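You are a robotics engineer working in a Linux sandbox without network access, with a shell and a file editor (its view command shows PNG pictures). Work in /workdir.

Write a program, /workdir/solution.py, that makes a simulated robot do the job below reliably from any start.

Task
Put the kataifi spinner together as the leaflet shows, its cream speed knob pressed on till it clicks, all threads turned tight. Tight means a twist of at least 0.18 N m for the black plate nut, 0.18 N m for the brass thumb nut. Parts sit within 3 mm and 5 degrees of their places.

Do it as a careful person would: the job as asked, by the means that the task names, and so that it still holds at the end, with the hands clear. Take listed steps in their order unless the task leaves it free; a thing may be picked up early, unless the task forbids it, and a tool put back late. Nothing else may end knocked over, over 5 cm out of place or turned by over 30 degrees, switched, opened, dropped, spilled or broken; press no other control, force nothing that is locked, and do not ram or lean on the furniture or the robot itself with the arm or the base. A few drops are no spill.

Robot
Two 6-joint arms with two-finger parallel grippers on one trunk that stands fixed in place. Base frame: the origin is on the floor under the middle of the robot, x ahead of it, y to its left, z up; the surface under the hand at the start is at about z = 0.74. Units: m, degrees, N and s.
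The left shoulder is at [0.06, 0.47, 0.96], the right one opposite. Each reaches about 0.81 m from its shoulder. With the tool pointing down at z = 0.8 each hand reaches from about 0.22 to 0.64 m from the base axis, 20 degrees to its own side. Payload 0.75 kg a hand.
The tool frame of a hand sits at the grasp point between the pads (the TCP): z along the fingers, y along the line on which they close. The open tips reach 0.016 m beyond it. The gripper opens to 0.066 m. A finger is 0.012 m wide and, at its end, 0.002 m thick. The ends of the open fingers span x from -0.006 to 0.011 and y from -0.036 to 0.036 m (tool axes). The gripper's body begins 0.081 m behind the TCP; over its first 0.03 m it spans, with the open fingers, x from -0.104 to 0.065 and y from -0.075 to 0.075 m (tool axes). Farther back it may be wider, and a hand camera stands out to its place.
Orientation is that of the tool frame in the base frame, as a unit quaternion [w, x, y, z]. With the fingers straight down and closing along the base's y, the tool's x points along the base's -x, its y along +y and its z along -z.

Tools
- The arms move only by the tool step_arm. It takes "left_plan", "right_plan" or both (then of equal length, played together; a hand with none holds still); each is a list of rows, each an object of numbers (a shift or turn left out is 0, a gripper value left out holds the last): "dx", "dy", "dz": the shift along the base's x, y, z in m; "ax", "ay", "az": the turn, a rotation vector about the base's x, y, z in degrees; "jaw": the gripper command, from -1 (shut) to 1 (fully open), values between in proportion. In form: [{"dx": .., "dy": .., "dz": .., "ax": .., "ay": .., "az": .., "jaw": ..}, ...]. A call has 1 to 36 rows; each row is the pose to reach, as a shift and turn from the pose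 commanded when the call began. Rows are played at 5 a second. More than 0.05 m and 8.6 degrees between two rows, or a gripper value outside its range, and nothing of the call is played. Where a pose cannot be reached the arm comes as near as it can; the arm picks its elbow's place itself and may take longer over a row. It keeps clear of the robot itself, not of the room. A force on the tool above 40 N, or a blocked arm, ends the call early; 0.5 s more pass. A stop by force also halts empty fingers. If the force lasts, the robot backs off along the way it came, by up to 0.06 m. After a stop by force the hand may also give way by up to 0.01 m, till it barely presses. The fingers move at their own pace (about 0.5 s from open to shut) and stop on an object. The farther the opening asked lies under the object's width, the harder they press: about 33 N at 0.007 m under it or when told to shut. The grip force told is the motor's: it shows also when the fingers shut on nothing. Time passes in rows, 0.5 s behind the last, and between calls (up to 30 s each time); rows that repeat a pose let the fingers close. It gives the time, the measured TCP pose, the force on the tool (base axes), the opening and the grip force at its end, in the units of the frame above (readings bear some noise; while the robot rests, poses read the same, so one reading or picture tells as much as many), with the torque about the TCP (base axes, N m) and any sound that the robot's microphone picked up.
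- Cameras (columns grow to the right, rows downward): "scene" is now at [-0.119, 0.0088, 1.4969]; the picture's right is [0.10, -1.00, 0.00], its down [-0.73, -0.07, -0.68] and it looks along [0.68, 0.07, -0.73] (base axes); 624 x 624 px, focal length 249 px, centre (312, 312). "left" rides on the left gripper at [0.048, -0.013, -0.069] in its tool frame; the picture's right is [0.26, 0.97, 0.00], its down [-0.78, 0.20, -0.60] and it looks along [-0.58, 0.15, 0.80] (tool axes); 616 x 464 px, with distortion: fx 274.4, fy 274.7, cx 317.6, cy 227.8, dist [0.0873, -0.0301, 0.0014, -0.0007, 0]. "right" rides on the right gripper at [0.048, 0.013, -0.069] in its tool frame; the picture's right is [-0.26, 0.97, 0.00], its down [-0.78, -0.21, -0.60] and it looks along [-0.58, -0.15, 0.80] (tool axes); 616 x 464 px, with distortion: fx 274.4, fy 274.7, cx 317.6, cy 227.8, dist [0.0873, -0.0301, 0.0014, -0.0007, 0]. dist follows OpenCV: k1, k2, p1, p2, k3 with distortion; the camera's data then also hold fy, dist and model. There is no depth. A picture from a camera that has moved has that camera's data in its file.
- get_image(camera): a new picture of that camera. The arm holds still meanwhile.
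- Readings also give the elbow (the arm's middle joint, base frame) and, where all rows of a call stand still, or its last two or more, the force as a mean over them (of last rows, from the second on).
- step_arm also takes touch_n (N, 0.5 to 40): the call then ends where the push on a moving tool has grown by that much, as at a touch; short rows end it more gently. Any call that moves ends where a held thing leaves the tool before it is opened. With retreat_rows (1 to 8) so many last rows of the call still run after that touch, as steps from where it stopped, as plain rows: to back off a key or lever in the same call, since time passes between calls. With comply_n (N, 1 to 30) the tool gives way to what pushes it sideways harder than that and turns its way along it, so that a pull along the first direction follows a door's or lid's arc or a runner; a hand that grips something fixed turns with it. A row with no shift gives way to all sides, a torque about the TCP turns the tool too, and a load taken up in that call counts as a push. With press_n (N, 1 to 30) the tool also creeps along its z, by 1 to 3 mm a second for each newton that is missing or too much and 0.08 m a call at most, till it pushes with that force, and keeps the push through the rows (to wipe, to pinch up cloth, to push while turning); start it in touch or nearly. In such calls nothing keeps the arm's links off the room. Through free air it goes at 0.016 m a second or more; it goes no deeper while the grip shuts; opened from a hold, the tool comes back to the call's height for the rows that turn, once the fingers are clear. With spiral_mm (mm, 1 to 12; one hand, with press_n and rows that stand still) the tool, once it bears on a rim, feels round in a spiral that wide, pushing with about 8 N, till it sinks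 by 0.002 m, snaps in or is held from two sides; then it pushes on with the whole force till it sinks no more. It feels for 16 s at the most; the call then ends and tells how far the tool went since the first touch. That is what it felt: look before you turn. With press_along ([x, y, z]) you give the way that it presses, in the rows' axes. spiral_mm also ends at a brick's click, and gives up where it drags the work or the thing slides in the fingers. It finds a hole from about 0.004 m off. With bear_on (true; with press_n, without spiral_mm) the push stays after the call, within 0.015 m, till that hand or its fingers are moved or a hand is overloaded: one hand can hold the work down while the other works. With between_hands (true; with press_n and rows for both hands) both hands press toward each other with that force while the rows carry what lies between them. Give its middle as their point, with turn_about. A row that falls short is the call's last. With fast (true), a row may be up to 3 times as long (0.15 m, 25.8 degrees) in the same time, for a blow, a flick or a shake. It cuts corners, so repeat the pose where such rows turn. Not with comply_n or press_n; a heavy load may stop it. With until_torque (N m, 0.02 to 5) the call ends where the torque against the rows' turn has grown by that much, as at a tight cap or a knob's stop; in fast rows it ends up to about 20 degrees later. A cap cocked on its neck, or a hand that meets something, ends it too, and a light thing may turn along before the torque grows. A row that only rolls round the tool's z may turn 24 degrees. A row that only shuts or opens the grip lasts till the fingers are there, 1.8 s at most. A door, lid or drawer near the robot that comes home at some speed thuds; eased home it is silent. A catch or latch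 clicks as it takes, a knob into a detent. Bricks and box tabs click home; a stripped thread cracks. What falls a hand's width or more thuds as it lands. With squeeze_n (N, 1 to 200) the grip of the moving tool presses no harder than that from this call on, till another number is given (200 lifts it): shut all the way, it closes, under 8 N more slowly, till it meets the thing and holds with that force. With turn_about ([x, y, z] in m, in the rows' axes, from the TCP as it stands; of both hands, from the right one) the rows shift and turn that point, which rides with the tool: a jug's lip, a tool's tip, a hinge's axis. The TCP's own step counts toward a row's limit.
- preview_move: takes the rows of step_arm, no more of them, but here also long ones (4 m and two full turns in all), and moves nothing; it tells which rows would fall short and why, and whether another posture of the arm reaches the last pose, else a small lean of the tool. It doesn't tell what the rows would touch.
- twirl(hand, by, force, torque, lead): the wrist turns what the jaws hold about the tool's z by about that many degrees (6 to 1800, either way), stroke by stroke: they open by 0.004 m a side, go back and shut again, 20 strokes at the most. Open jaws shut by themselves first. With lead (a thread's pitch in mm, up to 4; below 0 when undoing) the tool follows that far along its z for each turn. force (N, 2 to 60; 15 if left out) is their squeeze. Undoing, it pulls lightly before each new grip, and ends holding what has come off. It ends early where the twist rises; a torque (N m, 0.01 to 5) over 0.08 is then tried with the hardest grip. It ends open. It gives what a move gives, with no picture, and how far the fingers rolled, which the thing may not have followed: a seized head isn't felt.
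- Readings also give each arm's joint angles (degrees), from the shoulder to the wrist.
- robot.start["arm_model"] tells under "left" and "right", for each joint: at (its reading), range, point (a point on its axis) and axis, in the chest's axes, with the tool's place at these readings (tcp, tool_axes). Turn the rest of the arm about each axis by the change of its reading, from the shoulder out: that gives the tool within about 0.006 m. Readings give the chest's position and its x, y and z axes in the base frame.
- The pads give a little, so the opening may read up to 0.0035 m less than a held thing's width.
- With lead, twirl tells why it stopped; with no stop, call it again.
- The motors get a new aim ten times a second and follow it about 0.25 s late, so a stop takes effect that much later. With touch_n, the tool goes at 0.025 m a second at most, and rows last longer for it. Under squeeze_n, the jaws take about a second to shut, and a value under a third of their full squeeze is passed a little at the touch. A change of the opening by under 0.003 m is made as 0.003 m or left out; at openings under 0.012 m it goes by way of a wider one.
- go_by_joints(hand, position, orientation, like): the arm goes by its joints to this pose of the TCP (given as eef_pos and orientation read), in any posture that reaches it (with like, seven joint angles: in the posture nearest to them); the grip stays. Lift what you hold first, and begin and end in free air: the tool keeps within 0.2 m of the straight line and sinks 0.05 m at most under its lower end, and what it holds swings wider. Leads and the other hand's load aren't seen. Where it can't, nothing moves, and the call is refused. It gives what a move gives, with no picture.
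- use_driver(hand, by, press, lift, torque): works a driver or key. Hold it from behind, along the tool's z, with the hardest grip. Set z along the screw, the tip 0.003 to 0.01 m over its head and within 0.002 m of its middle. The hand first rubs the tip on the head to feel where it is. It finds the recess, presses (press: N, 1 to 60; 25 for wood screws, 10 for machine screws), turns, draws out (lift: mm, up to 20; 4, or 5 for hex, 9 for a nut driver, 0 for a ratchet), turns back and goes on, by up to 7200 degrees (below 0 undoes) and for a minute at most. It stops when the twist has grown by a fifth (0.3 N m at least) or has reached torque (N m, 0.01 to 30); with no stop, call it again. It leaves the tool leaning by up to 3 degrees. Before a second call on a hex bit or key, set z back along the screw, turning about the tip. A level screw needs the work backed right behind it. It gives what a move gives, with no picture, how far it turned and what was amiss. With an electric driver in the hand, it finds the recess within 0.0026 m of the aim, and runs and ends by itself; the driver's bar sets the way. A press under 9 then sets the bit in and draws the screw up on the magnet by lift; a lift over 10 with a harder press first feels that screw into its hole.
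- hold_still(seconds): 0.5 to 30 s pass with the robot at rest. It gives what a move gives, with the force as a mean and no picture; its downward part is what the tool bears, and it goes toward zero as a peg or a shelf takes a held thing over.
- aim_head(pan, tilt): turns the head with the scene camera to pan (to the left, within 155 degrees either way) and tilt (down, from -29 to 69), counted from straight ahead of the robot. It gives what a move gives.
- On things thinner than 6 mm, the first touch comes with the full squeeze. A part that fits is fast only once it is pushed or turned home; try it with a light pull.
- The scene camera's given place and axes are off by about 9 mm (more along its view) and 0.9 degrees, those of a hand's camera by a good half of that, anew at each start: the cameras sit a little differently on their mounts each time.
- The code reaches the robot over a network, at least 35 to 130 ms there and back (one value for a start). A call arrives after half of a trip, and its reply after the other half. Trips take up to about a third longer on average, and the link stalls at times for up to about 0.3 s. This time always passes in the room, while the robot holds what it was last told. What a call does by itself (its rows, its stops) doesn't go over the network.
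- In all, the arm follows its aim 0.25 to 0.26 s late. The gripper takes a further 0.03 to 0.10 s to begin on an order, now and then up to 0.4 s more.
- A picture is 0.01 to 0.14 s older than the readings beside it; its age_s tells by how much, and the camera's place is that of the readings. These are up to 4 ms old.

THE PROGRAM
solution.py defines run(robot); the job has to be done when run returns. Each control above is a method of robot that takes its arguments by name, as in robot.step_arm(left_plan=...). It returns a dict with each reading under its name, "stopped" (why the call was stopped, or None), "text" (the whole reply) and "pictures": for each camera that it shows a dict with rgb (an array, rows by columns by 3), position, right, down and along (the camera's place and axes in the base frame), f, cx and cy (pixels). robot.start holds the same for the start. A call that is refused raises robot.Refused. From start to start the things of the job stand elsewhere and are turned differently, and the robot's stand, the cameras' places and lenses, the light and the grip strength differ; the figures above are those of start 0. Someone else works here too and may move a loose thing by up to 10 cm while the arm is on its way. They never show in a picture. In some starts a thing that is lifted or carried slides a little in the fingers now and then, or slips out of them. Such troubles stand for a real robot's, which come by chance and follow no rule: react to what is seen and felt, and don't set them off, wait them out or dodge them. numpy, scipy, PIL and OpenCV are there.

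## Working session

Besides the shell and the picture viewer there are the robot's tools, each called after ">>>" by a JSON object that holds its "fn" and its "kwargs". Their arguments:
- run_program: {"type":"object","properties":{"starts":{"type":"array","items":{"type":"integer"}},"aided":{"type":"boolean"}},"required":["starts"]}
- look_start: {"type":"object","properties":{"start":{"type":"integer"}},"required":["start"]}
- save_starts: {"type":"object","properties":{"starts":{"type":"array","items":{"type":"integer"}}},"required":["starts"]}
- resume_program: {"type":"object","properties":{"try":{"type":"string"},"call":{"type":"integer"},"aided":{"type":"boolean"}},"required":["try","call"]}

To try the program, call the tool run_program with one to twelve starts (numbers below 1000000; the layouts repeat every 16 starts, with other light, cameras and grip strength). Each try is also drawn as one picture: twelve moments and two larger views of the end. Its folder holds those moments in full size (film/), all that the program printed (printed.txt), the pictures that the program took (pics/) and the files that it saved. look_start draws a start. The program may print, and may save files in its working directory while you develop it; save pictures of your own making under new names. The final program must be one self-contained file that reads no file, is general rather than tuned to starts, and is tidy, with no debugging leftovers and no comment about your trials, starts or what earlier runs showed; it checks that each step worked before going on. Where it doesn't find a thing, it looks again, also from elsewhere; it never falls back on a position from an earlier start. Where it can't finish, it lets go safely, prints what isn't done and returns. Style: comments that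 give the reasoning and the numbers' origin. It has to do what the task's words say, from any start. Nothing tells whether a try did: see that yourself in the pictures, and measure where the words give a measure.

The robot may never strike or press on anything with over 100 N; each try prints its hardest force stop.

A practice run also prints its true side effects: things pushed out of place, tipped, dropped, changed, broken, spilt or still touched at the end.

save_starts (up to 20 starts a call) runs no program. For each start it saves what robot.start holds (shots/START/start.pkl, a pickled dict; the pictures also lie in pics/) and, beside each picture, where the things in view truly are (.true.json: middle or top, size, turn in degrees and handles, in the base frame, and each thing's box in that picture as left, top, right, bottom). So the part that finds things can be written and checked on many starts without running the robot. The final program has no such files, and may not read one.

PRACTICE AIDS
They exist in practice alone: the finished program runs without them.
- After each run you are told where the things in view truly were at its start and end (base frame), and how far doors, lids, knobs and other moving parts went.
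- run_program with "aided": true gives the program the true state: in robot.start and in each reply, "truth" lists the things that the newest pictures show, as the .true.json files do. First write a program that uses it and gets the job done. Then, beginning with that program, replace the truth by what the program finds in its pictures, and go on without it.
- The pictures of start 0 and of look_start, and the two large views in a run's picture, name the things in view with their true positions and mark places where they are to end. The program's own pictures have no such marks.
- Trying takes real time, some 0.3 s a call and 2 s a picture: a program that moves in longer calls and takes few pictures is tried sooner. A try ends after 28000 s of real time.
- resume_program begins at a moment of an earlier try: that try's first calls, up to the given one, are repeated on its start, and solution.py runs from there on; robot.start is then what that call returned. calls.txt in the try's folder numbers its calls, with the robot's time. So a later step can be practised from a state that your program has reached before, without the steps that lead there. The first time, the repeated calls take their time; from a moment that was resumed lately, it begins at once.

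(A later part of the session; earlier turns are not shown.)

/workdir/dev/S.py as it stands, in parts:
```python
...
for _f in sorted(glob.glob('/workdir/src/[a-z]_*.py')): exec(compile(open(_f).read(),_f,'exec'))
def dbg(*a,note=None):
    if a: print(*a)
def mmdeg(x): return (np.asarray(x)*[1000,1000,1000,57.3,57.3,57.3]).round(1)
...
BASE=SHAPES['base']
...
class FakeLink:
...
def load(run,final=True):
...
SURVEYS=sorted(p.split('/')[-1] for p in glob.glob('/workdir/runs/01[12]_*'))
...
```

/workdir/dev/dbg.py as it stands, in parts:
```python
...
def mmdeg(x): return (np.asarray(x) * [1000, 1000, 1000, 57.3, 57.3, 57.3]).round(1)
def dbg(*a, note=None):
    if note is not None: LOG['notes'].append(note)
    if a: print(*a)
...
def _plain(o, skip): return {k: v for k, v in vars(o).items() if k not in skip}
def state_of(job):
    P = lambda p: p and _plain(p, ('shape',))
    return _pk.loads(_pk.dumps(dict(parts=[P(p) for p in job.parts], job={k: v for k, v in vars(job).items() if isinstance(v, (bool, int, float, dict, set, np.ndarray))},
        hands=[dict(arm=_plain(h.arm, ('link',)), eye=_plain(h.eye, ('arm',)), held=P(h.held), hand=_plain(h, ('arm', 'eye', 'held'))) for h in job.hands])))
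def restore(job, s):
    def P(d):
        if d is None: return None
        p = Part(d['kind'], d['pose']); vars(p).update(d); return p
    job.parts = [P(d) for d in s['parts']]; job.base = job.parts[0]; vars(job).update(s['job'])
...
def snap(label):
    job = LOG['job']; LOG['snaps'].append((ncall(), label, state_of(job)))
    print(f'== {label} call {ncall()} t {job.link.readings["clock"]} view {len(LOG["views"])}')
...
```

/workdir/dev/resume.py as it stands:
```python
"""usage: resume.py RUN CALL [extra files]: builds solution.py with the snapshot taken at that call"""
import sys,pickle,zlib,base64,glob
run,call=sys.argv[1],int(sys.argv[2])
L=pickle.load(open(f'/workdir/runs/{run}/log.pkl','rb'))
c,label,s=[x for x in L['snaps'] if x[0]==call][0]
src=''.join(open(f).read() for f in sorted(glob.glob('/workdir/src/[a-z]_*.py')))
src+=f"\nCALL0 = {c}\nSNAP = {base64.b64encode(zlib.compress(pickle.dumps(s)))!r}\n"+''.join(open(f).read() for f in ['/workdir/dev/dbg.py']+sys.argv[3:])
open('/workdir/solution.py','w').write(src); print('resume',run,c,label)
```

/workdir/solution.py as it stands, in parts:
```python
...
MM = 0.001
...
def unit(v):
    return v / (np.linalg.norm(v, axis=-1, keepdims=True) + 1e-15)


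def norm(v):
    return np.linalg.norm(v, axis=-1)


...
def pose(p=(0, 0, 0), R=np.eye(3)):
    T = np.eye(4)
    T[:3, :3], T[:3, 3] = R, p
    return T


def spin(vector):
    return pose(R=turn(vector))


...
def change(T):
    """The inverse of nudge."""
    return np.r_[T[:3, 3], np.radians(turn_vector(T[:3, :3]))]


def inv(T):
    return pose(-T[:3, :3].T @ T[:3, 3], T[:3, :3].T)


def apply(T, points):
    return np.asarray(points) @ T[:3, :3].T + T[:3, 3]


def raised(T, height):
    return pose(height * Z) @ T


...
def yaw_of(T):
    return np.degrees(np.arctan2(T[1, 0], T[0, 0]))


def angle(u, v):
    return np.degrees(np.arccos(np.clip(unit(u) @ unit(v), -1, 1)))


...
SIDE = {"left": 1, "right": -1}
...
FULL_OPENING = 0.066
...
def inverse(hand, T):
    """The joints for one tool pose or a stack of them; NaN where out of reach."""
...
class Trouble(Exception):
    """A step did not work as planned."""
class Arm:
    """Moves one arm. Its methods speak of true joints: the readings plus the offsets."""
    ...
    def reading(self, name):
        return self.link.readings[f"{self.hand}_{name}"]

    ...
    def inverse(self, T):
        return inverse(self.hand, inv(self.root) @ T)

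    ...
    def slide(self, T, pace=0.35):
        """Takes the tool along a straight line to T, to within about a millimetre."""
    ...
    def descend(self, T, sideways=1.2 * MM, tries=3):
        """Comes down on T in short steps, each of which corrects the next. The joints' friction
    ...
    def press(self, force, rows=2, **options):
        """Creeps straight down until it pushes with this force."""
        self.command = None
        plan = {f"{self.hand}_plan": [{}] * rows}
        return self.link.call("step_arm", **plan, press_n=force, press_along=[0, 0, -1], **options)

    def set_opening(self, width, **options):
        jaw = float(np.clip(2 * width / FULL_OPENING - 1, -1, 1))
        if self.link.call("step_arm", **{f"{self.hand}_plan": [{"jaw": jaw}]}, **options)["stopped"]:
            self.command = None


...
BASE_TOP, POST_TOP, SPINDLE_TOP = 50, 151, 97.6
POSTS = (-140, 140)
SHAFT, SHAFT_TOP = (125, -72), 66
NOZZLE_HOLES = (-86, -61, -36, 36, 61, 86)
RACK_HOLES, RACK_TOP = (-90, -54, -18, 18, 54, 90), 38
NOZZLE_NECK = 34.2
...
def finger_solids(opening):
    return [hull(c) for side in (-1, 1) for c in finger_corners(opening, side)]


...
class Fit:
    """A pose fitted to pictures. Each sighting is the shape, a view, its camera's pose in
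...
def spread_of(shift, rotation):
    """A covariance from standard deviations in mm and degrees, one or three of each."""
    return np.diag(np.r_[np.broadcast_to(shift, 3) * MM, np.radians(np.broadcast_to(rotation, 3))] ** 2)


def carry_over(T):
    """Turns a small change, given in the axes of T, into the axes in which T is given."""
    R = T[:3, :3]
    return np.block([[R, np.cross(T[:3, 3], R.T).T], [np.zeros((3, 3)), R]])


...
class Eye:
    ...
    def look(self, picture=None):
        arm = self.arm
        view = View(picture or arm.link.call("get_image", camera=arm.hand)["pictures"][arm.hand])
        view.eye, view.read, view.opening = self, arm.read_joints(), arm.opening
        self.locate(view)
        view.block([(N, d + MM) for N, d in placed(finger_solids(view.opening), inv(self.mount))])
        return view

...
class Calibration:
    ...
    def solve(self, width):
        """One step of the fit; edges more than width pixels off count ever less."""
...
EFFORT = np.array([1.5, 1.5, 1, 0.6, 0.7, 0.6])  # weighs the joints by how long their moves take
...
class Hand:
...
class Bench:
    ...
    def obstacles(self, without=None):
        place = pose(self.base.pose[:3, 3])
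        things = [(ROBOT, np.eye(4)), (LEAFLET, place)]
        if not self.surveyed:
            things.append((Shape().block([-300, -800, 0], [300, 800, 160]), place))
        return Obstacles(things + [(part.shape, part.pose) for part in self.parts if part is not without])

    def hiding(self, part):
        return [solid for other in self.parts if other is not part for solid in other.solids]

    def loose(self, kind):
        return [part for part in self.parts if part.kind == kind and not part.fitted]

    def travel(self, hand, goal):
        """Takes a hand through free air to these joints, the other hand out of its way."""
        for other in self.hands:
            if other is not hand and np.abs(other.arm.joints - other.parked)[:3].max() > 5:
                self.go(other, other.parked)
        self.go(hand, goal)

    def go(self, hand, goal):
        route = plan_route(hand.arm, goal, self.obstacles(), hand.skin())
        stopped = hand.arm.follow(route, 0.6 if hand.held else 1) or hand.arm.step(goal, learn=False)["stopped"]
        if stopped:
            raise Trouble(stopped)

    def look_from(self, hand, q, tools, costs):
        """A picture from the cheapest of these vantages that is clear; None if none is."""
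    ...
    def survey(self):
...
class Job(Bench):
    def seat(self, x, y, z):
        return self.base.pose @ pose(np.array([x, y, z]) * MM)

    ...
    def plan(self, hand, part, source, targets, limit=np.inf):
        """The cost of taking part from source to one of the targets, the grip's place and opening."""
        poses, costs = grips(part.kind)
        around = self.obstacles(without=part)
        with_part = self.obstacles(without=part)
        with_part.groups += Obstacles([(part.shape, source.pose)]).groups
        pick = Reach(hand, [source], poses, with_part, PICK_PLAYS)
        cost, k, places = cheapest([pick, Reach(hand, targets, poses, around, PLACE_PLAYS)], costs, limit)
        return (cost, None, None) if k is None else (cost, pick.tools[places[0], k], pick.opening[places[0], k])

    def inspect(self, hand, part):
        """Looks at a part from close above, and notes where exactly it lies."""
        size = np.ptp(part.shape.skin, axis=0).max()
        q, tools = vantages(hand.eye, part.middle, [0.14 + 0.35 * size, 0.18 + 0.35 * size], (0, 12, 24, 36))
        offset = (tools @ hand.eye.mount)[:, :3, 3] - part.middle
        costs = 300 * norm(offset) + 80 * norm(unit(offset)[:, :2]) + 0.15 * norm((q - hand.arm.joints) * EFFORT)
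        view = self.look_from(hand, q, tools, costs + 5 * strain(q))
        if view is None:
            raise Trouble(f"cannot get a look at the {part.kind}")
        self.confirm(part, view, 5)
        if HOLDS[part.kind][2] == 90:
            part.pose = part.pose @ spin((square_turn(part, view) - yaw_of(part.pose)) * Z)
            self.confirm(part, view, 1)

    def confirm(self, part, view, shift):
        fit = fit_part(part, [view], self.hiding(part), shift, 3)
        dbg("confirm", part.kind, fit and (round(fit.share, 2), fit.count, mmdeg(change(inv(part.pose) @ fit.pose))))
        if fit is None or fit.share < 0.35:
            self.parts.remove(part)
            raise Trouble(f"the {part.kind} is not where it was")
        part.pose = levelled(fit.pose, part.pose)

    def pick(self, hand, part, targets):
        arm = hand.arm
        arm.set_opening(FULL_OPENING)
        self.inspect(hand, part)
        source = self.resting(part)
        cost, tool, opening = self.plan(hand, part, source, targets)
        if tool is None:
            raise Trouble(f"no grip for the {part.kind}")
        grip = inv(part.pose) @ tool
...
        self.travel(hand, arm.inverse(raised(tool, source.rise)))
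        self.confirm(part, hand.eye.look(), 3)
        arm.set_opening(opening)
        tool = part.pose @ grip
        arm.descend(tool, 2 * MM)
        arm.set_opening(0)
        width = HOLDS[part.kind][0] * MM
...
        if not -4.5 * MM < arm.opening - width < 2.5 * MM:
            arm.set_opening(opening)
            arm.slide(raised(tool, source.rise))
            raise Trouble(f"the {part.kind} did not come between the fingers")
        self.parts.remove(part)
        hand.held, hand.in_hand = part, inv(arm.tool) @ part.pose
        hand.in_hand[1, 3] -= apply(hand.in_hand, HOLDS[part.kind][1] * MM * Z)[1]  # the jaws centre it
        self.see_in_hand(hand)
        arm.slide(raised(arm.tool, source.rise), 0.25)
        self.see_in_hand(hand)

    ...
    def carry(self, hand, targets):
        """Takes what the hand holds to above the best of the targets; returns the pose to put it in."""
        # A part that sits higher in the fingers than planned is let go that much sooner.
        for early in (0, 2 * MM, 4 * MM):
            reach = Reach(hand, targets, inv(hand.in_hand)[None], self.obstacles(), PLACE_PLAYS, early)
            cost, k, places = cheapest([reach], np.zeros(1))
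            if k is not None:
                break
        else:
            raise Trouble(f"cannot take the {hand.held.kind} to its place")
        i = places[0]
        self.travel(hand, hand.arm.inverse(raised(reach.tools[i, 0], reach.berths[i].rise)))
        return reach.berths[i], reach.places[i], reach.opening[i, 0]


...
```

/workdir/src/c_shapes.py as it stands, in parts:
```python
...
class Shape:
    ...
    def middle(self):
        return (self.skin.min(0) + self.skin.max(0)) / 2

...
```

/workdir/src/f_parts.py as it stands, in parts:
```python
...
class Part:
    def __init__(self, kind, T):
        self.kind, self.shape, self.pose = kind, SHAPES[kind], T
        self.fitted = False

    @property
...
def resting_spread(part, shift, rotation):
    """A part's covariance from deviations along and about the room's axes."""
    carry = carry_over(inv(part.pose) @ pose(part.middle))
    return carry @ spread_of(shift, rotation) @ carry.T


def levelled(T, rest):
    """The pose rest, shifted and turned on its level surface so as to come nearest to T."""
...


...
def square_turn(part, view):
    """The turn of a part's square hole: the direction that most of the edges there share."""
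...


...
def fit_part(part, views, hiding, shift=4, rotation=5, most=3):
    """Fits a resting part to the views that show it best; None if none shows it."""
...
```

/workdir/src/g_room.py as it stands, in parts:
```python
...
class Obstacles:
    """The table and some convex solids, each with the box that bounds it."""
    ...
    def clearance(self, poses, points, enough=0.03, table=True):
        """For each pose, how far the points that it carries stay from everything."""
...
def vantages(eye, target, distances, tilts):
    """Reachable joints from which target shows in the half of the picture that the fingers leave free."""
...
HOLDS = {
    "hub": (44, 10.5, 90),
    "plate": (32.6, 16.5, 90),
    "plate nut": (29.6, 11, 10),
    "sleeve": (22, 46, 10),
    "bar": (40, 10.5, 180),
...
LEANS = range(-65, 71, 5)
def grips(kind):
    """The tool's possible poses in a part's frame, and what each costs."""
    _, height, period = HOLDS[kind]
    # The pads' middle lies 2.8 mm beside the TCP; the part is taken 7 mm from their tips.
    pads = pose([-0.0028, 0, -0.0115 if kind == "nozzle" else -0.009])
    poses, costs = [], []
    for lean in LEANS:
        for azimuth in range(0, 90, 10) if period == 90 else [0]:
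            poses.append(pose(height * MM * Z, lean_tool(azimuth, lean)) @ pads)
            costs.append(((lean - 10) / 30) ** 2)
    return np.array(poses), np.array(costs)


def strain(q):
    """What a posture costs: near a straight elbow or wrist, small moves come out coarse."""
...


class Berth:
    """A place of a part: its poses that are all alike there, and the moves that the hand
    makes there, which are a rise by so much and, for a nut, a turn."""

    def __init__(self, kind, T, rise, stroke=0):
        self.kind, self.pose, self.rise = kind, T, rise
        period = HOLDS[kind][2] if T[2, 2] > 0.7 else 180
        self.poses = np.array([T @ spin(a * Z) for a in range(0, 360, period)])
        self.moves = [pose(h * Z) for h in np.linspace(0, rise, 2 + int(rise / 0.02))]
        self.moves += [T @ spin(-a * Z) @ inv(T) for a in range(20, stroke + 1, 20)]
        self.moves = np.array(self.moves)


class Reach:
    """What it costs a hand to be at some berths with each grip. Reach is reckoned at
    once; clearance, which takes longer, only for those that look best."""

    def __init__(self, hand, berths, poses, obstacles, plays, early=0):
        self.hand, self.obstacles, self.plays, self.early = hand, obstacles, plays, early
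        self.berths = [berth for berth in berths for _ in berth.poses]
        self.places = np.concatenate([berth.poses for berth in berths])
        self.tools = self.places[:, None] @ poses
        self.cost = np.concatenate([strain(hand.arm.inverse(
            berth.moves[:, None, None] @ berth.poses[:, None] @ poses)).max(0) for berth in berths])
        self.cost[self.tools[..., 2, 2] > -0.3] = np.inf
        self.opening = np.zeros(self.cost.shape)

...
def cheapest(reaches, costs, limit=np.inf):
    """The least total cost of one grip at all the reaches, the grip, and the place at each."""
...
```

>>> {"fn": "resume_program", "kwargs": {"try": "019_start0", "call": 270, "aided": true}}

```text
start 0: the program ran to its end; ended at 553 s after 83 calls; force stops 1, the hardest at 40 N; side effects: ks plate nut is still touched; picture: runs/020_start0/film.png
truly, at the start (base frame, m): spinner base middle [0.529, 0.078, 0.815], turned -91.0 degrees; black drive hub middle [0.455, 0.285, 0.747], turned -165.0 degrees; copper hot plate middle [0.605, 0.478, 0.751], turned -58.0 degrees; spacer sleeve middle [0.371, 0.412, 0.771], turned 9.0 degrees; spacer sleeve middle [0.315, 0.268, 0.771], turned -144.0 degrees; brass nozzle middle [0.378, 0.272, 0.745], turned -7.0 degrees; brass nozzle middle [0.292, 0.445, 0.746], turned -168.0 degrees; brass nozzle middle [0.38, 0.174, 0.746], turned -171.0 degrees; brass nozzle middle [0.403, 0.348, 0.746], turned -87.0 degrees; brass nozzle middle [0.381, 0.112, 0.746], turned 23.0 degrees; brass nozzle middle [0.287, 0.08, 0.746], turned -125.0 degrees; nozzle bar middle [0.476, -0.137, 0.745], turned -4.0 degrees; white batter hopper middle [0.496, -0.22, 0.768], turned 2.0 degrees; hopper lid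 middle [0.49, -0.295, 0.754], turned 0.0 degrees; black plate nut middle [0.388, 0.524, 0.749], turned -156.0 degrees; brass thumb nut middle [0.412, -0.373, 0.752], turned -113.0 degrees
truly, at the end (base frame, m): spinner base middle [0.517, 0.086, 0.815], turned -92.0 degrees; copper hot plate middle [0.517, 0.086, 0.815], turned -98.0 degrees; spacer sleeve middle [0.371, 0.412, 0.771], turned 9.0 degrees; spacer sleeve middle [0.315, 0.268, 0.771], turned -144.0 degrees; brass nozzle middle [0.378, 0.272, 0.745], turned -7.0 degrees; brass nozzle middle [0.292, 0.445, 0.746], turned -168.0 degrees; brass nozzle middle [0.403, 0.348, 0.746], turned -87.0 degrees; brass nozzle middle [0.287, 0.08, 0.746], turned -125.0 degrees; nozzle bar middle [0.476, -0.137, 0.745], turned -4.0 degrees; white batter hopper middle [0.496, -0.22, 0.768], turned 2.0 degrees; hopper lid middle [0.49, -0.295, 0.754], turned 0.0 degrees; black plate nut middle [0.517, 0.086, 0.835], turned -104.0 degrees; brass thumb nut middle [0.412, -0.373, 0.752], turned -113.0 degrees; brass thumb nut middle [0.561, -0.358, 0.752], turned 165.0 degrees; cream speed knob middle [0.323, -0.066, 0.75], turned -16.0 degrees; nozzle holder middle [0.335, 0.1, 0.759], turned -90.0 degrees
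    1.7    0.1    0.4 -154.9] F [-10.3, 10.7, 1.3] T [0.04, 0.14, -0.05]
     stroke 8 0.0285 None [-0.  -0.1  0.9  0.1  0.  75.9] F [-18.2, 10.6, 0.5] T [0.03, -0.11, 0.48]
[([0.529, 0.078, 0.835], -91.0, 0, 0.826)]
     back [   0.7   -0.1    2.5    0.4   -0.3 -155.4] F [-4.1, 4.0, 2.1] T [0.03, 0.14, -0.05]
   >> 328 523.3 step_arm stopped in row 3 (left hand): the torque grew by the amount asked; the commanded pose is now the measured one
     stroke 9 0.0288 stopped in row 3 (left hand): the torque grew by the amount asked; the commanded pose is now the measured one [  -0.3    0.7    2.     0.6   -0.4 -171.3] F [-12.9, 13.0, -1.2] T [0.04, -0.22, -0.47]
[([0.529, 0.078, 0.835], -96.0, 0, 0.826)]
== stopped call 329 t 523.3 view 10
     back [   0.    -0.6   -0.8   -0.3   -0.2 -155. ] F [-6.0, 5.4, 1.9] T [0.09, 0.12, -0.05]
   >> 335 530.6 step_arm stopped in row 4 (left hand): the torque grew by the amount asked; the commanded pose is now the measured one
     stroke 10 0.0288 stopped in row 4 (left hand): the torque grew by the amount asked; the commanded pose is now the measured one [  -0.3    1.1   -0.3    0.4   -0.1 -176.8] F [-10.3, 12.1, -3.0] T [-0.23, -0.04, -0.48]
[([0.529, 0.078, 0.835], -102.0, 0, 0.826)]
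== stopped call 336 t 530.6 view 11
     back [   1.5    1.5    3.1    0.7    0.5 -155.2] F [-5.6, 5.9, 2.3] T [-0.01, -0.1, -0.12]
   >> 342 538.6 step_arm stopped in row 10 (left hand): the force on the tool passed its limit at 40 N (the readings are from after the stop); the commanded pose is now the measured one
     stroke 11 0.0288 stopped in row 10 (left hand): the force on the tool passed its limit at 40 N (the readings are from after the stop); the commanded pose is now the measured one [  5.1   7.3   0.8  -1.2  -2.4 146.9] F [2.3, -1.7, -2.8] T [-0.26, 0.19, -0.38]
[([0.526, 0.08, 0.835], -103.0, 0, 0.826)]
== stopped call 343 t 538.6 view 12
     back [  -1.2   -0.9   -1.1   -0.3   -0.1 -155.2] F [-15.3, 16.3, 0.9] T [-0.04, -0.07, 0.11]
   >> 349 548.2 step_arm stopped in row 12 (left hand): the held thing left the tool; the commanded pose is now the measured one
     stroke 12 0.0311 stopped in row 12 (left hand): the held thing left the tool; the commanded pose is now the measured one [  8.9   4.1   6.9  -0.6  -2.4 129.5] F [6.6, -4.3, 0.1] T [0.06, 0.11, -0.03]
[([0.517, 0.086, 0.835], -104.0, 0, 0.826)]
== stopped call 350 t 548.2 view 13
== turned call 353 t 553.1 view 13
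== end call 353 t 553.1 view 13
cpu 2 pictures 13
```

```bash
cd /workdir && head -c 2500 runs/020_start0/printed.txt
```

```text
     back [   0.4   -0.7    3.6   -0.3   -0.1 -155. ] F [3.9, -4.5, -5.1] T [-0.06, -0.1, 0.08]
     stroke 0 0.029 None [-1.1  0.2  4.5  0.3  0.  75.3] F [-17.6, 11.0, 2.1] T [-0.11, -0.18, 0.16]
[([0.529, 0.078, 0.838], -131.0, 0, 0.829)]
     back [  -0.6   -1.4    2.2   -0.4   -0.2 -155.1] F [-15.7, 15.7, 0.3] T [-0.03, -0.06, -0.08]
     stroke 1 0.0285 None [-1.1  0.2  1.9  0.2 -0.  75.3] F [-18.7, 11.0, 0.1] T [-0.1, -0.17, 0.15]
[([0.529, 0.078, 0.838], 98.0, 0, 0.829)]
     back [   0.7    1.1    4.7    0.5    0.4 -155.2] F [-8.3, 8.2, 2.2] T [0.12, 0.05, 0.04]
     stroke 2 0.0283 None [-0.1 -0.2  4.2  0.1 -0.2 75. ] F [-18.0, 10.0, 2.0] T [-0.01, -0.25, 0.13]
[([0.529, 0.078, 0.838], -32.0, 0, 0.829)]
     back [   1.     0.7    3.8    0.5    0.1 -155.1] F [-5.9, 5.9, 2.3] T [0.15, 0.07, -0.05]
     stroke 3 0.0288 None [ 0.5 -0.1  3.   0.1 -0.4 75.4] F [-16.6, 8.2, 0.5] T [0.04, -0.05, 0.17]
[([0.529, 0.078, 0.837], -162.0, 0, 0.828)]
     back [  -1.    -1.1    0.7   -0.3   -0.2 -155.1] F [-14.6, 14.2, 1.0] T [0.12, 0.04, 0.0]
     stroke 4 0.0285 None [-1.7  0.1 -0.4  0.1  0.3 75.4] F [-18.0, 9.5, -0.2] T [-0.14, 0.06, 0.18]
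[([0.529, 0.078, 0.837], 65.0, 0, 0.828)]
     back [  -0.2    0.2    1.7   -0.2    0.3 -155.2] F [-10.6, 9.8, 1.6] T [0.07, 0.01, -0.09]
     stroke 5 0.0283 None [-0.3  0.1 -0.2  0.3 -0.2 75.2] F [-16.7, 10.3, -0.2] T [-0.12, -0.17, 0.16]
[([0.529, 0.078, 0.836], -64.0, 0, 0.827)]
     back [  -0.1   -0.9    0.7   -0.4   -0.2 -155.2] F [-12.1, 12.0, 0.9] T [0.11, 0.07, 0.02]
     stroke 6 0.0288 None [-0.6  0.3  0.2  0.4  0.1 75.1] F [-19.1, 12.6, 0.2] T [-0.06, -0.14, 0.1]
[([0.529, 0.078, 0.836], 167.0, 0, 0.827)]
     back [   0.2    0.1    0.1   -0.1   -0.1 -155. ] F [-14.8, 14.8, 0.3] T [-0.02, -0.02, -0.12]
     stroke 7 0.0285 None [-0.4 -0.   0.   0.4  0.1 75.3] F [-17.6, 10.3, 0.3] T [-0.01, -0.1, 0.16]
[([0.529, 0.078, 0.835], 35.0, 0, 0.826)]
     back [  -0.4    0.9    1.7    0.1    0.4 -154.9] F [-10.3, 10.7, 1.3] T [0.04, 0.14, -0.05]
     stroke 8 0.0285 None [-0.  -0.1  0.9  0.1  0.  75.9] F [-18.2, 10.6, 0.5] T [0.03, -0.11, 0.48]
[([0.529, 0.078, 0.835], -91.0, 0, 0.826)]
     back [   0.7   -0.1    2.5    0.4   -0.3 -155.4] F [-4.1, 4.0, 2.1] T [0.03, 0.14, -0.05]
   >> 328 523.3 step_arm stopped in row 3 (left hand): the torque grew by the amount asked; the commanded pose is now the measured one
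     stroke 9 0.0288 stopped in row 3 (left hand): the torque grew by the amount asked; the commanded pose
```

```bash
cd /workdir
cat > src/i_job.py <<'EOF'


# ----------------------------------------------------------------------------
# Taking a part from one place to another
# ----------------------------------------------------------------------------

PICK_PLAYS = (16, 8)  # mm by which the jaws are wider than a part: as a rule, and in tight room
PLACE_PLAYS = (8, 5)
PADS = pose([0.0028, 0, 0.009])  # about where the pads bear on a part


class Mover(Bench):
    def on_base(self, x, y, z):
        return self.base.pose @ pose(np.array([x, y, z]) * MM)

    def resting(self, part):
        """The berth from which a part is taken: it has to rise off any peg, and above its neighbours."""
        if part.berth is not None:
            return Berth(part.kind, part.pose, part.berth.entry)
        if part.kind == "nozzle" and part.pose[2, 2] > 0.7:
            return Berth(part.kind, part.pose, NOZZLE_NECK * MM)
        return Berth(part.kind, part.pose, 0, 0.018 + min(np.ptp(apply(part.pose, part.shape.skin)[:, 2]), 0.03))

    def plan(self, hand, part, source, targets, limit=np.inf):
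        """The cost of taking part from source to one of the targets, the grip's place and opening."""
        poses, costs = grips(part.kind)
        around = self.obstacles(without=part)
        with_part = self.obstacles(without=part)
        with_part.groups += Obstacles([(part.shape, source.pose)]).groups
        pick = Reach(hand, [source], poses, with_part, PICK_PLAYS)
        if not pick.cost.min() < limit:
            return np.inf, None, None
        cost, k, places = cheapest([pick, Reach(hand, targets, poses, around, PLACE_PLAYS)], costs, limit)
        return (cost, None, None) if k is None else (cost, pick.tools[places[0], k], pick.opening[places[0], k])

    def inspect(self, hand, part):
        """Looks at a part from close above, and notes where exactly it lies."""
        size = np.ptp(part.shape.skin, axis=0).max()
        q, tools = vantages(hand.eye, part.middle, [0.14 + 0.35 * size, 0.18 + 0.35 * size], (0, 12, 24, 36))
        offset = (tools @ hand.eye.mount)[:, :3, 3] - part.middle
        costs = 300 * norm(offset) + 80 * norm(unit(offset)[:, :2]) + 0.15 * norm((q - hand.arm.joints) * EFFORT)
        view = self.look_from(hand, q, tools, costs + 5 * strain(q))
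        if view is None:
            raise Trouble(f"cannot get a look at the {part.kind}")
        self.confirm(part, view, 5)
        if HOLDS[part.kind][2] == 90:
            part.pose = part.pose @ spin((square_turn(part, view) - yaw_of(part.pose)) * Z)
            self.confirm(part, view, 1)

    def confirm(self, part, view, shift):
        fit = fit_part(part, [view], self.hiding(part), shift, 3)
        dbg("   confirm", view.index, fit and (round(fit.share, 2), fit.count, mmdeg(change(inv(part.pose) @ fit.pose))))
        if fit is None or fit.share < 0.35:
            self.parts.remove(part)
            raise Trouble(f"the {part.kind} is not where it was")
        part.pose = levelled(fit.pose, part.pose)

    def pick(self, hand, part, targets):
        arm = hand.arm
        arm.set_opening(FULL_OPENING)
        self.inspect(hand, part)
        source = self.resting(part)
        cost, tool, opening = self.plan(hand, part, source, targets)
        if tool is None:
            raise Trouble(f"no grip for the {part.kind}")
        grip = inv(part.pose) @ tool
        dbg("pick", part.kind, hand.name, round(cost, 1), "lean", round(angle(tool[:3, 2], -Z)), "cam low" if tool[2, 0] < 0 else "cam high", arm.inverse(tool).round())
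        self.travel(hand, arm.inverse(raised(tool, source.rise)))
        self.confirm(part, hand.eye.look(), 2)
        arm.set_opening(opening)
        tool = part.pose @ grip
        arm.descend(tool, 2.5 * MM)
        arm.set_opening(0)
        width = HOLDS[part.kind][0] * MM
        dbg("   closed", arm.opening, arm.reading("grip_force"), mmdeg(change(inv(tool) @ arm.tool)))
        if not -4 * MM < arm.opening - width < 1.5 * MM:
            arm.set_opening(opening)
            arm.slide(raised(tool, source.rise))
            raise Trouble(f"the {part.kind} did not come between the fingers")
        self.parts.remove(part)
        part.berth = None
        hand.held, hand.in_hand = part, inv(arm.tool) @ part.pose
        hand.in_hand[1, 3] -= apply(hand.in_hand, HOLDS[part.kind][1] * MM * Z)[1]  # the jaws centre it
        arm.slide(raised(arm.tool, source.rise), 0.35)
        self.see_in_hand(hand)

    def see_in_hand(self, hand):
        """Measures how the part sits. The pads fix all but a slide between them and a pivot about them."""
        view = hand.eye.look()
        part, held = hand.held, hand.in_hand
        carry = carry_over(inv(held) @ PADS)
        spread = carry @ spread_of([2, 0.3, 2], [0.5, 2, 0.5]) @ carry.T
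        fit = Fit(held, spread, [(part.shape, view, hand.eye.mount, finger_solids(view.opening))], (12, 8, 5, 3, 2))
        dbg("   in hand", view.index, round(fit.share, 2), fit.count, mmdeg(np.linalg.solve(carry, change(inv(held) @ fit.pose))), note=(view.index, part.kind, held, fit.pose))
        if fit.share > 0.3:
            hand.in_hand = fit.pose
        return view

    def carry(self, hand, targets):
        """Takes what the hand holds to above the best of the targets; returns the pose to put it in."""
        # A part that sits higher in the fingers than planned is let go that much sooner.
        for early in (0, 2 * MM, 4 * MM):
            reach = Reach(hand, targets, inv(hand.in_hand)[None], self.obstacles(), PLACE_PLAYS, early)
            cost, k, places = cheapest([reach], np.zeros(1))
            if k is not None:
                break
        else:
            raise Trouble(f"cannot take the {hand.held.kind} to its place")
        i = places[0]
        self.travel(hand, hand.arm.inverse(raised(reach.tools[i, 0], reach.berths[i].rise)))
        return reach.berths[i], reach.places[i], reach.opening[i, 0]

    def put(self, hand, targets):
        """Puts what the hand holds on the best of the targets, and lets go."""
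        arm, part = hand.arm, hand.held
        berth, place, opening = self.carry(hand, targets)
        self.see_in_hand(hand)

        def goal(height):
            return raised(place, height) @ inv(hand.in_hand)

        def height():
            dbg("      at", mmdeg(change(inv(place) @ arm.tool @ hand.in_hand)), arm.reading("force"))
            return (arm.tool - goal(0))[2, 3]

        arm.descend(goal(berth.entry + 2.5 * MM), 1.2 * MM if berth.entry else 3 * MM)
        height()
        dbg(snap="over " + part.kind)
        for _ in range(4):
            before = height()
            if before < 1.5 * MM:
                break
            arm.press(5, spiral_mm=3) if berth.entry else arm.press(2, 3)
            if before - height() < 1.5 * MM:
                break
        self.see_in_hand(hand)
        height()
        arm.set_opening(opening)
        part.pose, part.berth, hand.held = place, berth, None
        self.parts.append(part)
        arm.slide(raised(arm.tool, max(berth.rise - (arm.tool - goal(0))[2, 3], 0.02)), 0.5)
        view = hand.eye.look()
        fit = Fit(place, resting_spread(part, [1, 1, 4], 1), [(part.shape, view, view.camera, self.hiding(part))], (10, 6, 3, 2))
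        dbg("   put", view.index, round(fit.share, 2), fit.count, mmdeg(change(inv(place) @ fit.pose)), note=(view.index, part.kind, inv(view.tool) @ place, inv(view.tool) @ fit.pose))
        return part
EOF
cat > src/j_job.py <<'EOF'


# ----------------------------------------------------------------------------
# The job
# ----------------------------------------------------------------------------

# The leaflet's steps: the kind of part, its seats in the base's frame (mm), and the
# height at which it first meets what it goes on or into.
STEPS = [
    ("hub", [(0, 0, BASE_TOP)], SPINDLE_TOP),
    ("plate", [(0, 0, 64)], SPINDLE_TOP),
    ("plate nut", [(0, 0, 86)], SPINDLE_TOP),
    ("sleeve", [(x, 0, BASE_TOP) for x in POSTS], POST_TOP),
    ("bar", [(0, 0, 112)], POST_TOP),
    ("nozzle", [(x, 0, 122 - NOZZLE_NECK) for x in NOZZLE_HOLES], 122),
    ("hopper", [(0, 0, 122)], POST_TOP),
    ("thumb nut", [(x, 0, 136) for x in POSTS], POST_TOP),
    ("lid", [(0, 0, 172)], 178),
    ("knob", [(*SHAFT, 53)], SHAFT_TOP),
]
RELAY_COST = 5  # a second move is worth a good deal of strain


class Job(Mover):
    def open_seats(self, kind, seats, entry):
        taken = [part.berth.seat for part in self.parts if part.kind == kind and part.fitted]
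        return [Berth(kind, self.on_base(*seat), (entry - seat[2]) * MM, seat=seat) for seat in seats if seat not in taken]

    def stands(self, part):
        """Places within both arms' reach where a part can be set down for a new grip."""
        kind, racks = part.kind, [rack.pose for rack in self.loose("rack")]
        if kind == "plate":
            berths = [Berth(kind, self.on_base(x, 0, BASE_TOP), (POST_TOP - BASE_TOP) * MM) for x in POSTS]
        elif kind == "nozzle":
            berths = [Berth(kind, rack @ pose(np.array([x, 0, RACK_TOP - NOZZLE_NECK]) * MM), NOZZLE_NECK * MM)
                      for rack in racks for x in RACK_HOLES]
        else:
            xs = (-50, -25, 0, 25, 50) if HOLDS[kind][2] == 180 else (-72, -36, 0, 36, 72)
            places = [rack @ pose(np.array([x, 0, RACK_TOP]) * MM) for rack in racks for x in xs]
            berths = [Berth(kind, T, 0) for T in places]
        others = self.obstacles(without=part)
        return [berth for berth in berths
                if others.clearance(raised(berth.pose, 6 * MM), part.shape.skin)[0] > (-MM if berth.entry else 4 * MM)]

    def choose(self, kind, seats):
        """The best next move: a hand, a part, and the seats or else a stand to take it to."""
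        parts, best = self.loose(kind), (np.inf, None)
        for part in parts:
            for hand in self.hands:
                cost = self.plan(hand, part, self.resting(part), seats, best[0])[0]
                if cost < best[0]:
                    best = cost, (hand, part, seats)
        for part in parts if best[0] > RELAY_COST else ():
            for stand in self.stands(part):
                limit = best[0] - RELAY_COST
                onward = min(self.plan(hand, part, stand, seats, limit)[0] for hand in self.hands)
                for hand in self.hands if onward < limit else ():
                    cost = self.plan(hand, part, self.resting(part), [stand], limit - onward)[0] + onward + RELAY_COST
                    if cost < best[0]:
                        best = cost, (hand, part, [stand])
        dbg("choose", kind, round(best[0], 1), best[1] and (best[1][0].name, "direct" if best[1][2] is seats else "relay"))
        if best[1] is None:
            raise Trouble(f"found no way to move the {kind}")
        return best[1]


def run(robot):
    Job(robot).survey()
EOF
python - <<'EOF'
p='/workdir/src/g_room.py'; s=open(p).read()
a=s.index("class Berth:"); b=s.index("class Reach:")
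s=s[:a]+'''class Berth:
    """A place of a part, with its poses that are all alike there. The part comes straight
    down from rise above it, and at entry it meets the peg or the hole that guides it."""

    def __init__(self, kind, T, entry, rise=0, seat=None):
        self.kind, self.pose, self.entry, self.seat = kind, T, entry, seat
        self.rise = rise or entry + 0.016 + (0 if entry else 0.014)
        period = HOLDS[kind][2] if T[2, 2] > 0.7 else 180
        self.poses = np.array([T @ spin(a * Z) for a in range(0, 360, period)])
        # An upright nozzle is let go of, and taken, with its head a little above its seat.
        least = 4 * MM if kind == "nozzle" and entry else 0
        self.moves = np.array([pose(h * Z) for h in np.linspace(least, self.rise, 2 + int(self.rise / 0.02))])


'''+s[b:]
open(p,'w').write(s)
p='/workdir/src/f_parts.py'; s=open(p).read()
s=s.replace('''        self.fitted = False
''','''        self.berth = None  # where it was put

    @property
    def fitted(self):
        return self.berth is not None and self.berth.seat is not None
''')
open(p,'w').write(s)
p='/workdir/dev/dbg.py'; s=open(p).read()
s=s.replace("def dbg(*a, note=None):\n","def dbg(*a, note=None, snap=None):\n    if snap: globals()['snap'](snap)\n")
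s=s.replace("P = lambda p: p and _plain(p, ('shape',))","P = lambda p: p and dict(_plain(p, ('shape', 'berth')), berth=p.berth and vars(p.berth))")
s=s.replace("vars(p).update(d); return p","vars(p).update(d); vars(p).pop('fitted', 0)\n        if p.berth: b = Berth.__new__(Berth); vars(b).update(p.berth); p.berth = b\n        elif d.get('fitted'): p.berth = Berth(p.kind, p.pose, .04, seat=tuple(int(round(x)) for x in (inv(s['parts'][0]['pose']) @ p.pose)[:3, 3] / MM))\n        return p")
open(p,'w').write(s)
p='/workdir/dev/S.py'; s=open(p).read()
s=s.replace("def dbg(*a,note=None):\n    if a: print(*a)","QUIET=False\ndef dbg(*a,**k):\n    if a and not QUIET: print(*a)")
open(p,'w').write(s)
EOF
cat > dev/t3.py <<'EOF'
import S as _S
from S import *
def offline(r):
    L=load(r); job=Job.__new__(Job); job.link=FakeLink(L['calls'][-2][2]); job.hands=[Hand(job.link,n) for n in SIDE]; job.surveyed=True; job.rng=np.random.default_rng(0)
    job.parts=[Part(k,T) for k,T,s in pickle.load(open(f'/workdir/runs/{r}/parts.pkl','rb'))]; job.base=job.parts[0]
    if r in('011_start5','012_start31'): job.base.pose=job.base.pose@spin(180*Z)
    return job
if __name__=='__main__':
  _S.QUIET=True
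  for r in SURVEYS[int(sys.argv[1])::2]:
    job=offline(r); out=[]; t0=time.time()
    for kind,seats,entry in STEPS:
        out.append(' '+kind[:2]+':')
        for n in range(20):
            B=job.open_seats(kind,seats,entry)
            if not B or not job.loose(kind): break
            try:
                h,part,T=job.choose(kind,B)
                c,b,tool=min(((c,b,tool) for b in T for c,tool,o in [job.plan(h,part,job.resting(part),[b])]),key=lambda x:x[0])
                G=inv(part.pose)@tool; out.append(f'{h.name[0].upper()}{angle(G[:3,2],-Z)*(1 if G[2,0]<0 else -1):.0f}/{c:.0f}'+(',' if b.seat else '>'))
            except Trouble: part,b=job.loose(kind)[0],B[0]; out.append('XX,')
            part.pose=b.pose; part.berth=b
    print(r[9:],(job.base.pose[:2,3]*1000).round(),''.join(out),f'{time.time()-t0:.0f}s',flush=True)
EOF
cd dev; export OMP_NUM_THREADS=1; (python t3.py 0 > /tmp/a0 2>&1 & python t3.py 1 > /tmp/a1 2>&1; wait); cat /tmp/a0 /tmp/a1
```

```text
0 [523.  77.]  hu:L20/2, pl:L20/2, pl:L15/1, sl:L10/0,L45/3, ba:R-10/3>L25/1, no:L45/2,L45/3,L60/3,XX,XX,XX, ho:R15/0>L30/1, th:R20/0,R15/0>L10/0, li:R10/2>L30/3, kn:R25/0, 4s
5 [486. -17.]  hu:L30/2, pl:L25/2, pl:L-25/3, sl:L10/0,L10/0>R10/0, ba:XX, no:L45/2,XX,XX,XX,XX,XX, ho:R-30/2, th:R10/0,R15/0>L10/0, li:R-30/4, kn:R10/0>L60/8, 8s
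18 [503. 102.]  hu:L15/1, pl:L10/1, pl:L10/1, sl:L10/0,L35/1, ba:R15/5>L15/1, no:L45/2,R50/3,XX,XX,XX,XX, ho:R20/0>L20/0, th:R25/0,R15/0>L10/0, li:R15/2>L20/2, kn:R25/0, 4s
20 [529.  34.]  hu:L25/2, pl:L25/2, pl:L25/2, sl:L15/0,L10/0>R15/0, ba:R45/4, no:R45/4,L-45/4,R-65/9,R-65/11,XX,XX, ho:R-45/8, th:R15/0,R15/0>L10/0, li:R0/1>L50/4, kn:R15/0, 3s
23 [ 510. -124.]  hu:R35/4, pl:L50/8, pl:L50/6, sl:L30/1,L15/0>R10/0, ba:XX, no:L45/2,R65/4,L-65/13,XX,XX,XX, ho:R15/0, th:R10/0,R50/4, li:R15/2, kn:R15/0, 6s
25 [532.  81.]  hu:L25/2, pl:L20/2, pl:L20/1, sl:L10/0,L45/3, ba:XX, no:L45/2,L60/3,L50/4,L70/4,XX,XX, ho:R20/0>L30/1, th:R25/0,R30/1>L10/0, li:R15/2>L30/2, kn:R25/0, 4s
28 [ 536. -118.]  hu:L10/1>R15/2, pl:L35/3>R40/4, pl:L10/1>R10/2, sl:L35/1,L15/0>R10/0, ba:R-15/2, no:L45/2,R45/2,R50/3,R65/5,XX,XX, ho:R20/1, th:R10/0,R10/0>L35/1, li:R20/3, kn:R15/0, 12s
31 [535.  -2.]  hu:L35/3, pl:L35/3, pl:L35/2, sl:L15/0,L10/0>R15/0, ba:R5/1>R45/4, no:R65/4,R65/4,R65/7,L-65/7,XX,XX, ho:R-50/10, th:R15/0,R10/0>L15/0, li:R50/7, kn:R20/1>L60/7, 7s
10 [518.   3.]  hu:L25/3, pl:L30/2, pl:L30/2, sl:L10/0,L10/0>R15/0, ba:R40/3, no:L45/2,L45/2,R50/3,XX,XX,XX, ho:R15/0>L40/3, th:R10/0,R10/0>L10/0, li:R50/4, kn:R15/0, 3s
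17 [514.  99.]  hu:L15/1, pl:L20/2, pl:L10/1, sl:L10/0,L40/2, ba:R15/2>L20/1, no:R45/2,L45/2,L55/3,L65/4,R65/6,XX, ho:R20/0>L25/0, th:R25/0,R15/0>L10/0, li:R15/2>L25/2, kn:R25/0, 4s
19 [ 531. -111.]  hu:R25/2, pl:L30/2>R40/3, pl:R35/4, sl:L30/1,L15/0>R10/0, ba:R-15/3, no:L45/2,L45/3,XX,XX,XX,XX, ho:R25/1, th:R10/0,R10/0>L30/0, li:R30/2, kn:R15/0, 3s
22 [ 525. -143.]  hu:L30/3>R10/1, pl:L35/3>R35/3, pl:L20/2>R5/2, sl:L35/1,R35/2, ba:R15/3, no:L45/3,R-50/5,L65/9,XX,XX,XX, ho:R15/0, th:R10/0,R50/6, li:R15/1, kn:R15/0, 12s
24 [511.  71.]  hu:L15/2, pl:L20/2, pl:L15/1, sl:L10/0,L45/3, ba:XX, no:L45/2,L45/2,R45/2,L70/7,XX,XX, ho:R15/0>L30/1, th:R20/0,R15/0>L10/0, li:R10/1>L25/2, kn:R25/0, 3s
27 [ 526. -114.]  hu:R25/2, pl:L30/2>R40/3, pl:L50/7, sl:L30/1,L15/0>R10/0, ba:R-15/2, no:R65/4,XX,XX,XX,XX,XX, ho:R20/1, th:R10/0,R15/0>L30/1, li:R-20/3, kn:R15/0, 6s
29 [467. -50.]  hu:L30/3, pl:L30/2, pl:L30/3, sl:L10/0,L10/0>R10/0, ba:R-10/3, no:L45/2,XX,XX,XX,XX,XX, ho:R20/1, th:R15/0,R15/0>L10/0, li:R20/2, kn:R15/0, 3s
```

```bash
cd /workdir && python - <<'EOF'
p='/workdir/src/g_room.py'; s=open(p).read()
s=s.replace("for lean in LEANS:","for lean in [*range(-75, -39, 5), *range(40, 91, 5)] if kind == \"nozzle\" else LEANS:")
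s=s.replace("costs.append(((lean - 10) / 30) ** 2)","costs.append(((abs(lean) - 60) / 30) ** 2 + (lean < 0) if kind == \"nozzle\" else ((lean - 10) / 30) ** 2)")
s=s.replace("self.tools[..., 2, 2] > -0.3]","self.tools[..., 2, 2] > 0.01]")
open(p,'w').write(s)
EOF
cd dev; cat > t4.py <<'EOF'
from t3 import *
import S as _S; _S.QUIET=True
poses,costs=grips('nozzle'); LE=[*range(-75, -39, 5), *range(40, 91, 5)]
for r in SURVEYS[int(sys.argv[1])::2]:
    job=offline(r); S=job.on_base
    for kind,seats,entry in STEPS[:5]:
        for b,p in zip(job.open_seats(kind,seats,entry),job.loose(kind)): p.pose,p.berth=b.pose,b
    B=job.open_seats(*STEPS[5]); out=[]
    if r in SURVEYS[:2]:
      for h in job.hands:
        for b in B:
            R=Reach(h,[b],poses,job.obstacles(),PLACE_PLAYS); row=[]
            for k in range(len(poses)):
                c=np.full(len(poses),np.inf); c[k]=0; row.append(cheapest([R],c)[0])
            print(h.name,b.seat[0],' '.join(f'{l}:{c:.0f}' for l,c in zip(LE,row) if c<99))
    for part in job.loose('nozzle'):
        cs=[job.plan(h,part,job.resting(part),B)[0] for h in job.hands]
        s=f'{min(cs):.0f}'
        if min(cs)>99:
            R=[Reach(h,[job.resting(part)],poses,job.obstacles(),PICK_PLAYS) for h in job.hands]
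            reach=[bool(x.cost.min()<99) for x in R]; free=[bool(cheapest([x],costs)[0]<99) for x in R]
            near=min((Obstacles([(o.shape,o.pose)]).clearance(part.pose@pose([0,0,.041]),np.zeros((1,3)),.2,False)[0],o.kind) for o in job.parts if o is not part)
            s=f'[{(part.middle[:2]*1000).round()} {yaw_of(part.pose):.0f} reach{sum(reach)} free{sum(free)} {near[1]} {near[0]*1000:.0f}]'
        out.append(s)
    print(r[9:],*out,flush=True)
EOF
export OMP_NUM_THREADS=1; (python t4.py 0 > /tmp/a0 2>&1 & python t4.py 1 > /tmp/a1 2>&1; wait); cat /tmp/a0; grep -v '^left\|^right' /tmp/a1
```

```text
left -86 -75:1 -70:0 -65:0 -60:0 -55:0 -50:0 -45:0 -40:0 40:0 45:0 50:0 55:0 60:0 65:0 70:0 75:0 80:0 85:3
left -61 -75:1 -70:0 -65:0 -60:0 -55:0 -50:0 -45:0 -40:0 40:0 45:0 50:0 55:0 60:0 65:0 70:0 75:0 80:0 85:3
left -36 -75:1 -70:0 -65:0 -60:0 -55:0 -50:0 -45:0 -40:0 40:0 45:0 50:0 55:0 60:0 65:0 70:0 75:0 80:0 85:3
left 36 -75:1 -70:0 -65:0 -60:0 -55:0 -50:0 -45:0 -40:0 40:0 45:0 50:0 55:0 60:0 65:0 70:0 75:0 80:0 85:3
left 61 -75:1 -70:0 -65:0 -60:0 -55:0 -50:0 -45:0 -40:0 40:0 45:0 50:0 55:0 60:0 65:0 70:0 75:0 80:1 85:3
left 86 -75:2 -70:0 -65:0 -60:1 -55:1 -50:1 -45:0 -40:1 40:0 45:0 50:1 55:1 60:1 65:0 70:0 75:0 80:1 85:2 90:4
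right -86 
right -61 -60:4 60:4 65:4 70:4
right -36 -70:3 -65:2 -60:2 -55:2 -50:4 50:3 55:2 60:2 65:2 70:2 75:1 80:2
right 36 -75:2 -70:1 -65:1 -60:1 -55:1 -50:1 -45:1 -40:1 40:1 45:1 50:1 55:1 60:1 65:1 70:1 75:0 80:1 85:4
right 61 -75:2 -70:0 -65:0 -60:0 -55:1 -50:1 -45:1 -40:1 40:0 45:1 50:1 55:1 60:0 65:0 70:0 75:0 80:1 85:3
right 86 -75:2 -70:0 -65:0 -60:0 -55:0 -50:0 -45:0 -40:0 40:0 45:0 50:0 55:0 60:0 65:0 70:0 75:0 80:1 85:2
0 1 1 4 [[375. 174.] 100 reach1 free0 rack 18] [[376. 112.] -67 reach1 free0 rack 29] 0
5 [[255.   1.] 85 reach2 free0 rack 10] 0 [[341.  29.] 52 reach2 free0 nozzle 24] [[ 342. -123.] -83 reach1 free0 nozzle 26] [[371.  -6.] 75 reach2 free0 base 8] 2
18 2 0 3 0 [[322. -39.] 38 reach2 free0 rack 14] [[291. 166.] -88 reach2 free0 rack 17]
20 1 [[385.  65.] -74 reach2 free0 rack 25] 3 0 3 [[288.  23.] 56 reach2 free0 rack 20]
23 2 0 [[394.  45.] 27 reach1 free0 base 17] [[ 375. -187.] 83 reach1 free0 rack 18] 0 [[284. -21.] 16 reach2 free0 rack 11]
25 0 [[381.  80.] 111 reach1 free0 rack 20] 0 1 0 5
28 1 1 [[ 378. -138.] 90 reach2 free0 rack 12] 6 1 0
31 [[388.  24.] -99 reach2 free0 rack 23] 2 3 0 [[385. 140.] 25 reach1 free1 base 29] 0
10 0 [[289. -85.] 98 reach2 free0 rack 25] 0 [[374. -23.] -108 reach2 free0 rack 9] [[293. 122.] 34 reach1 free0 rack 17] 0
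17 0 [[382. -13.] -128 reach2 free0 rack 15] 0 0 0 0
19 2 0 1 3 [[ 300. -334.] -163 reach0 free0 nozzle 72] [[306. -44.] -85 reach2 free0 rack 9]
22 2 2 1 [[ 374. -215.] 78 reach1 free0 rack 14] 1 [[288. -93.] -44 reach1 free0 rack 16]
24 2 0 0 [[357. 210.] -34 reach1 free0 rack 19] [[649. 272.] 1 reach0 free0 base 68] 0
27 [[341.  39.] -180 reach2 free0 rack 25] [[ 288. -170.] 71 reach2 free0 rack 16] [[372. -92.] 84 reach2 free0 rack 16] [[ 378. -144.] -94 reach1 free0 rack 19] [[ 280. -309.] -128 reach1 free0 nozzle 29] 0
29 [[263. 261.] 121 reach1 free0 nozzle 89] 0 [[ 234. -137.] 68 reach2 free0 rack 18] [[602. 153.] -160 reach1 free0 base 41] [[262. 101.] -19 reach1 free1 rack 30] [[323. -55.] -65 reach2 free0 rack 25]
```

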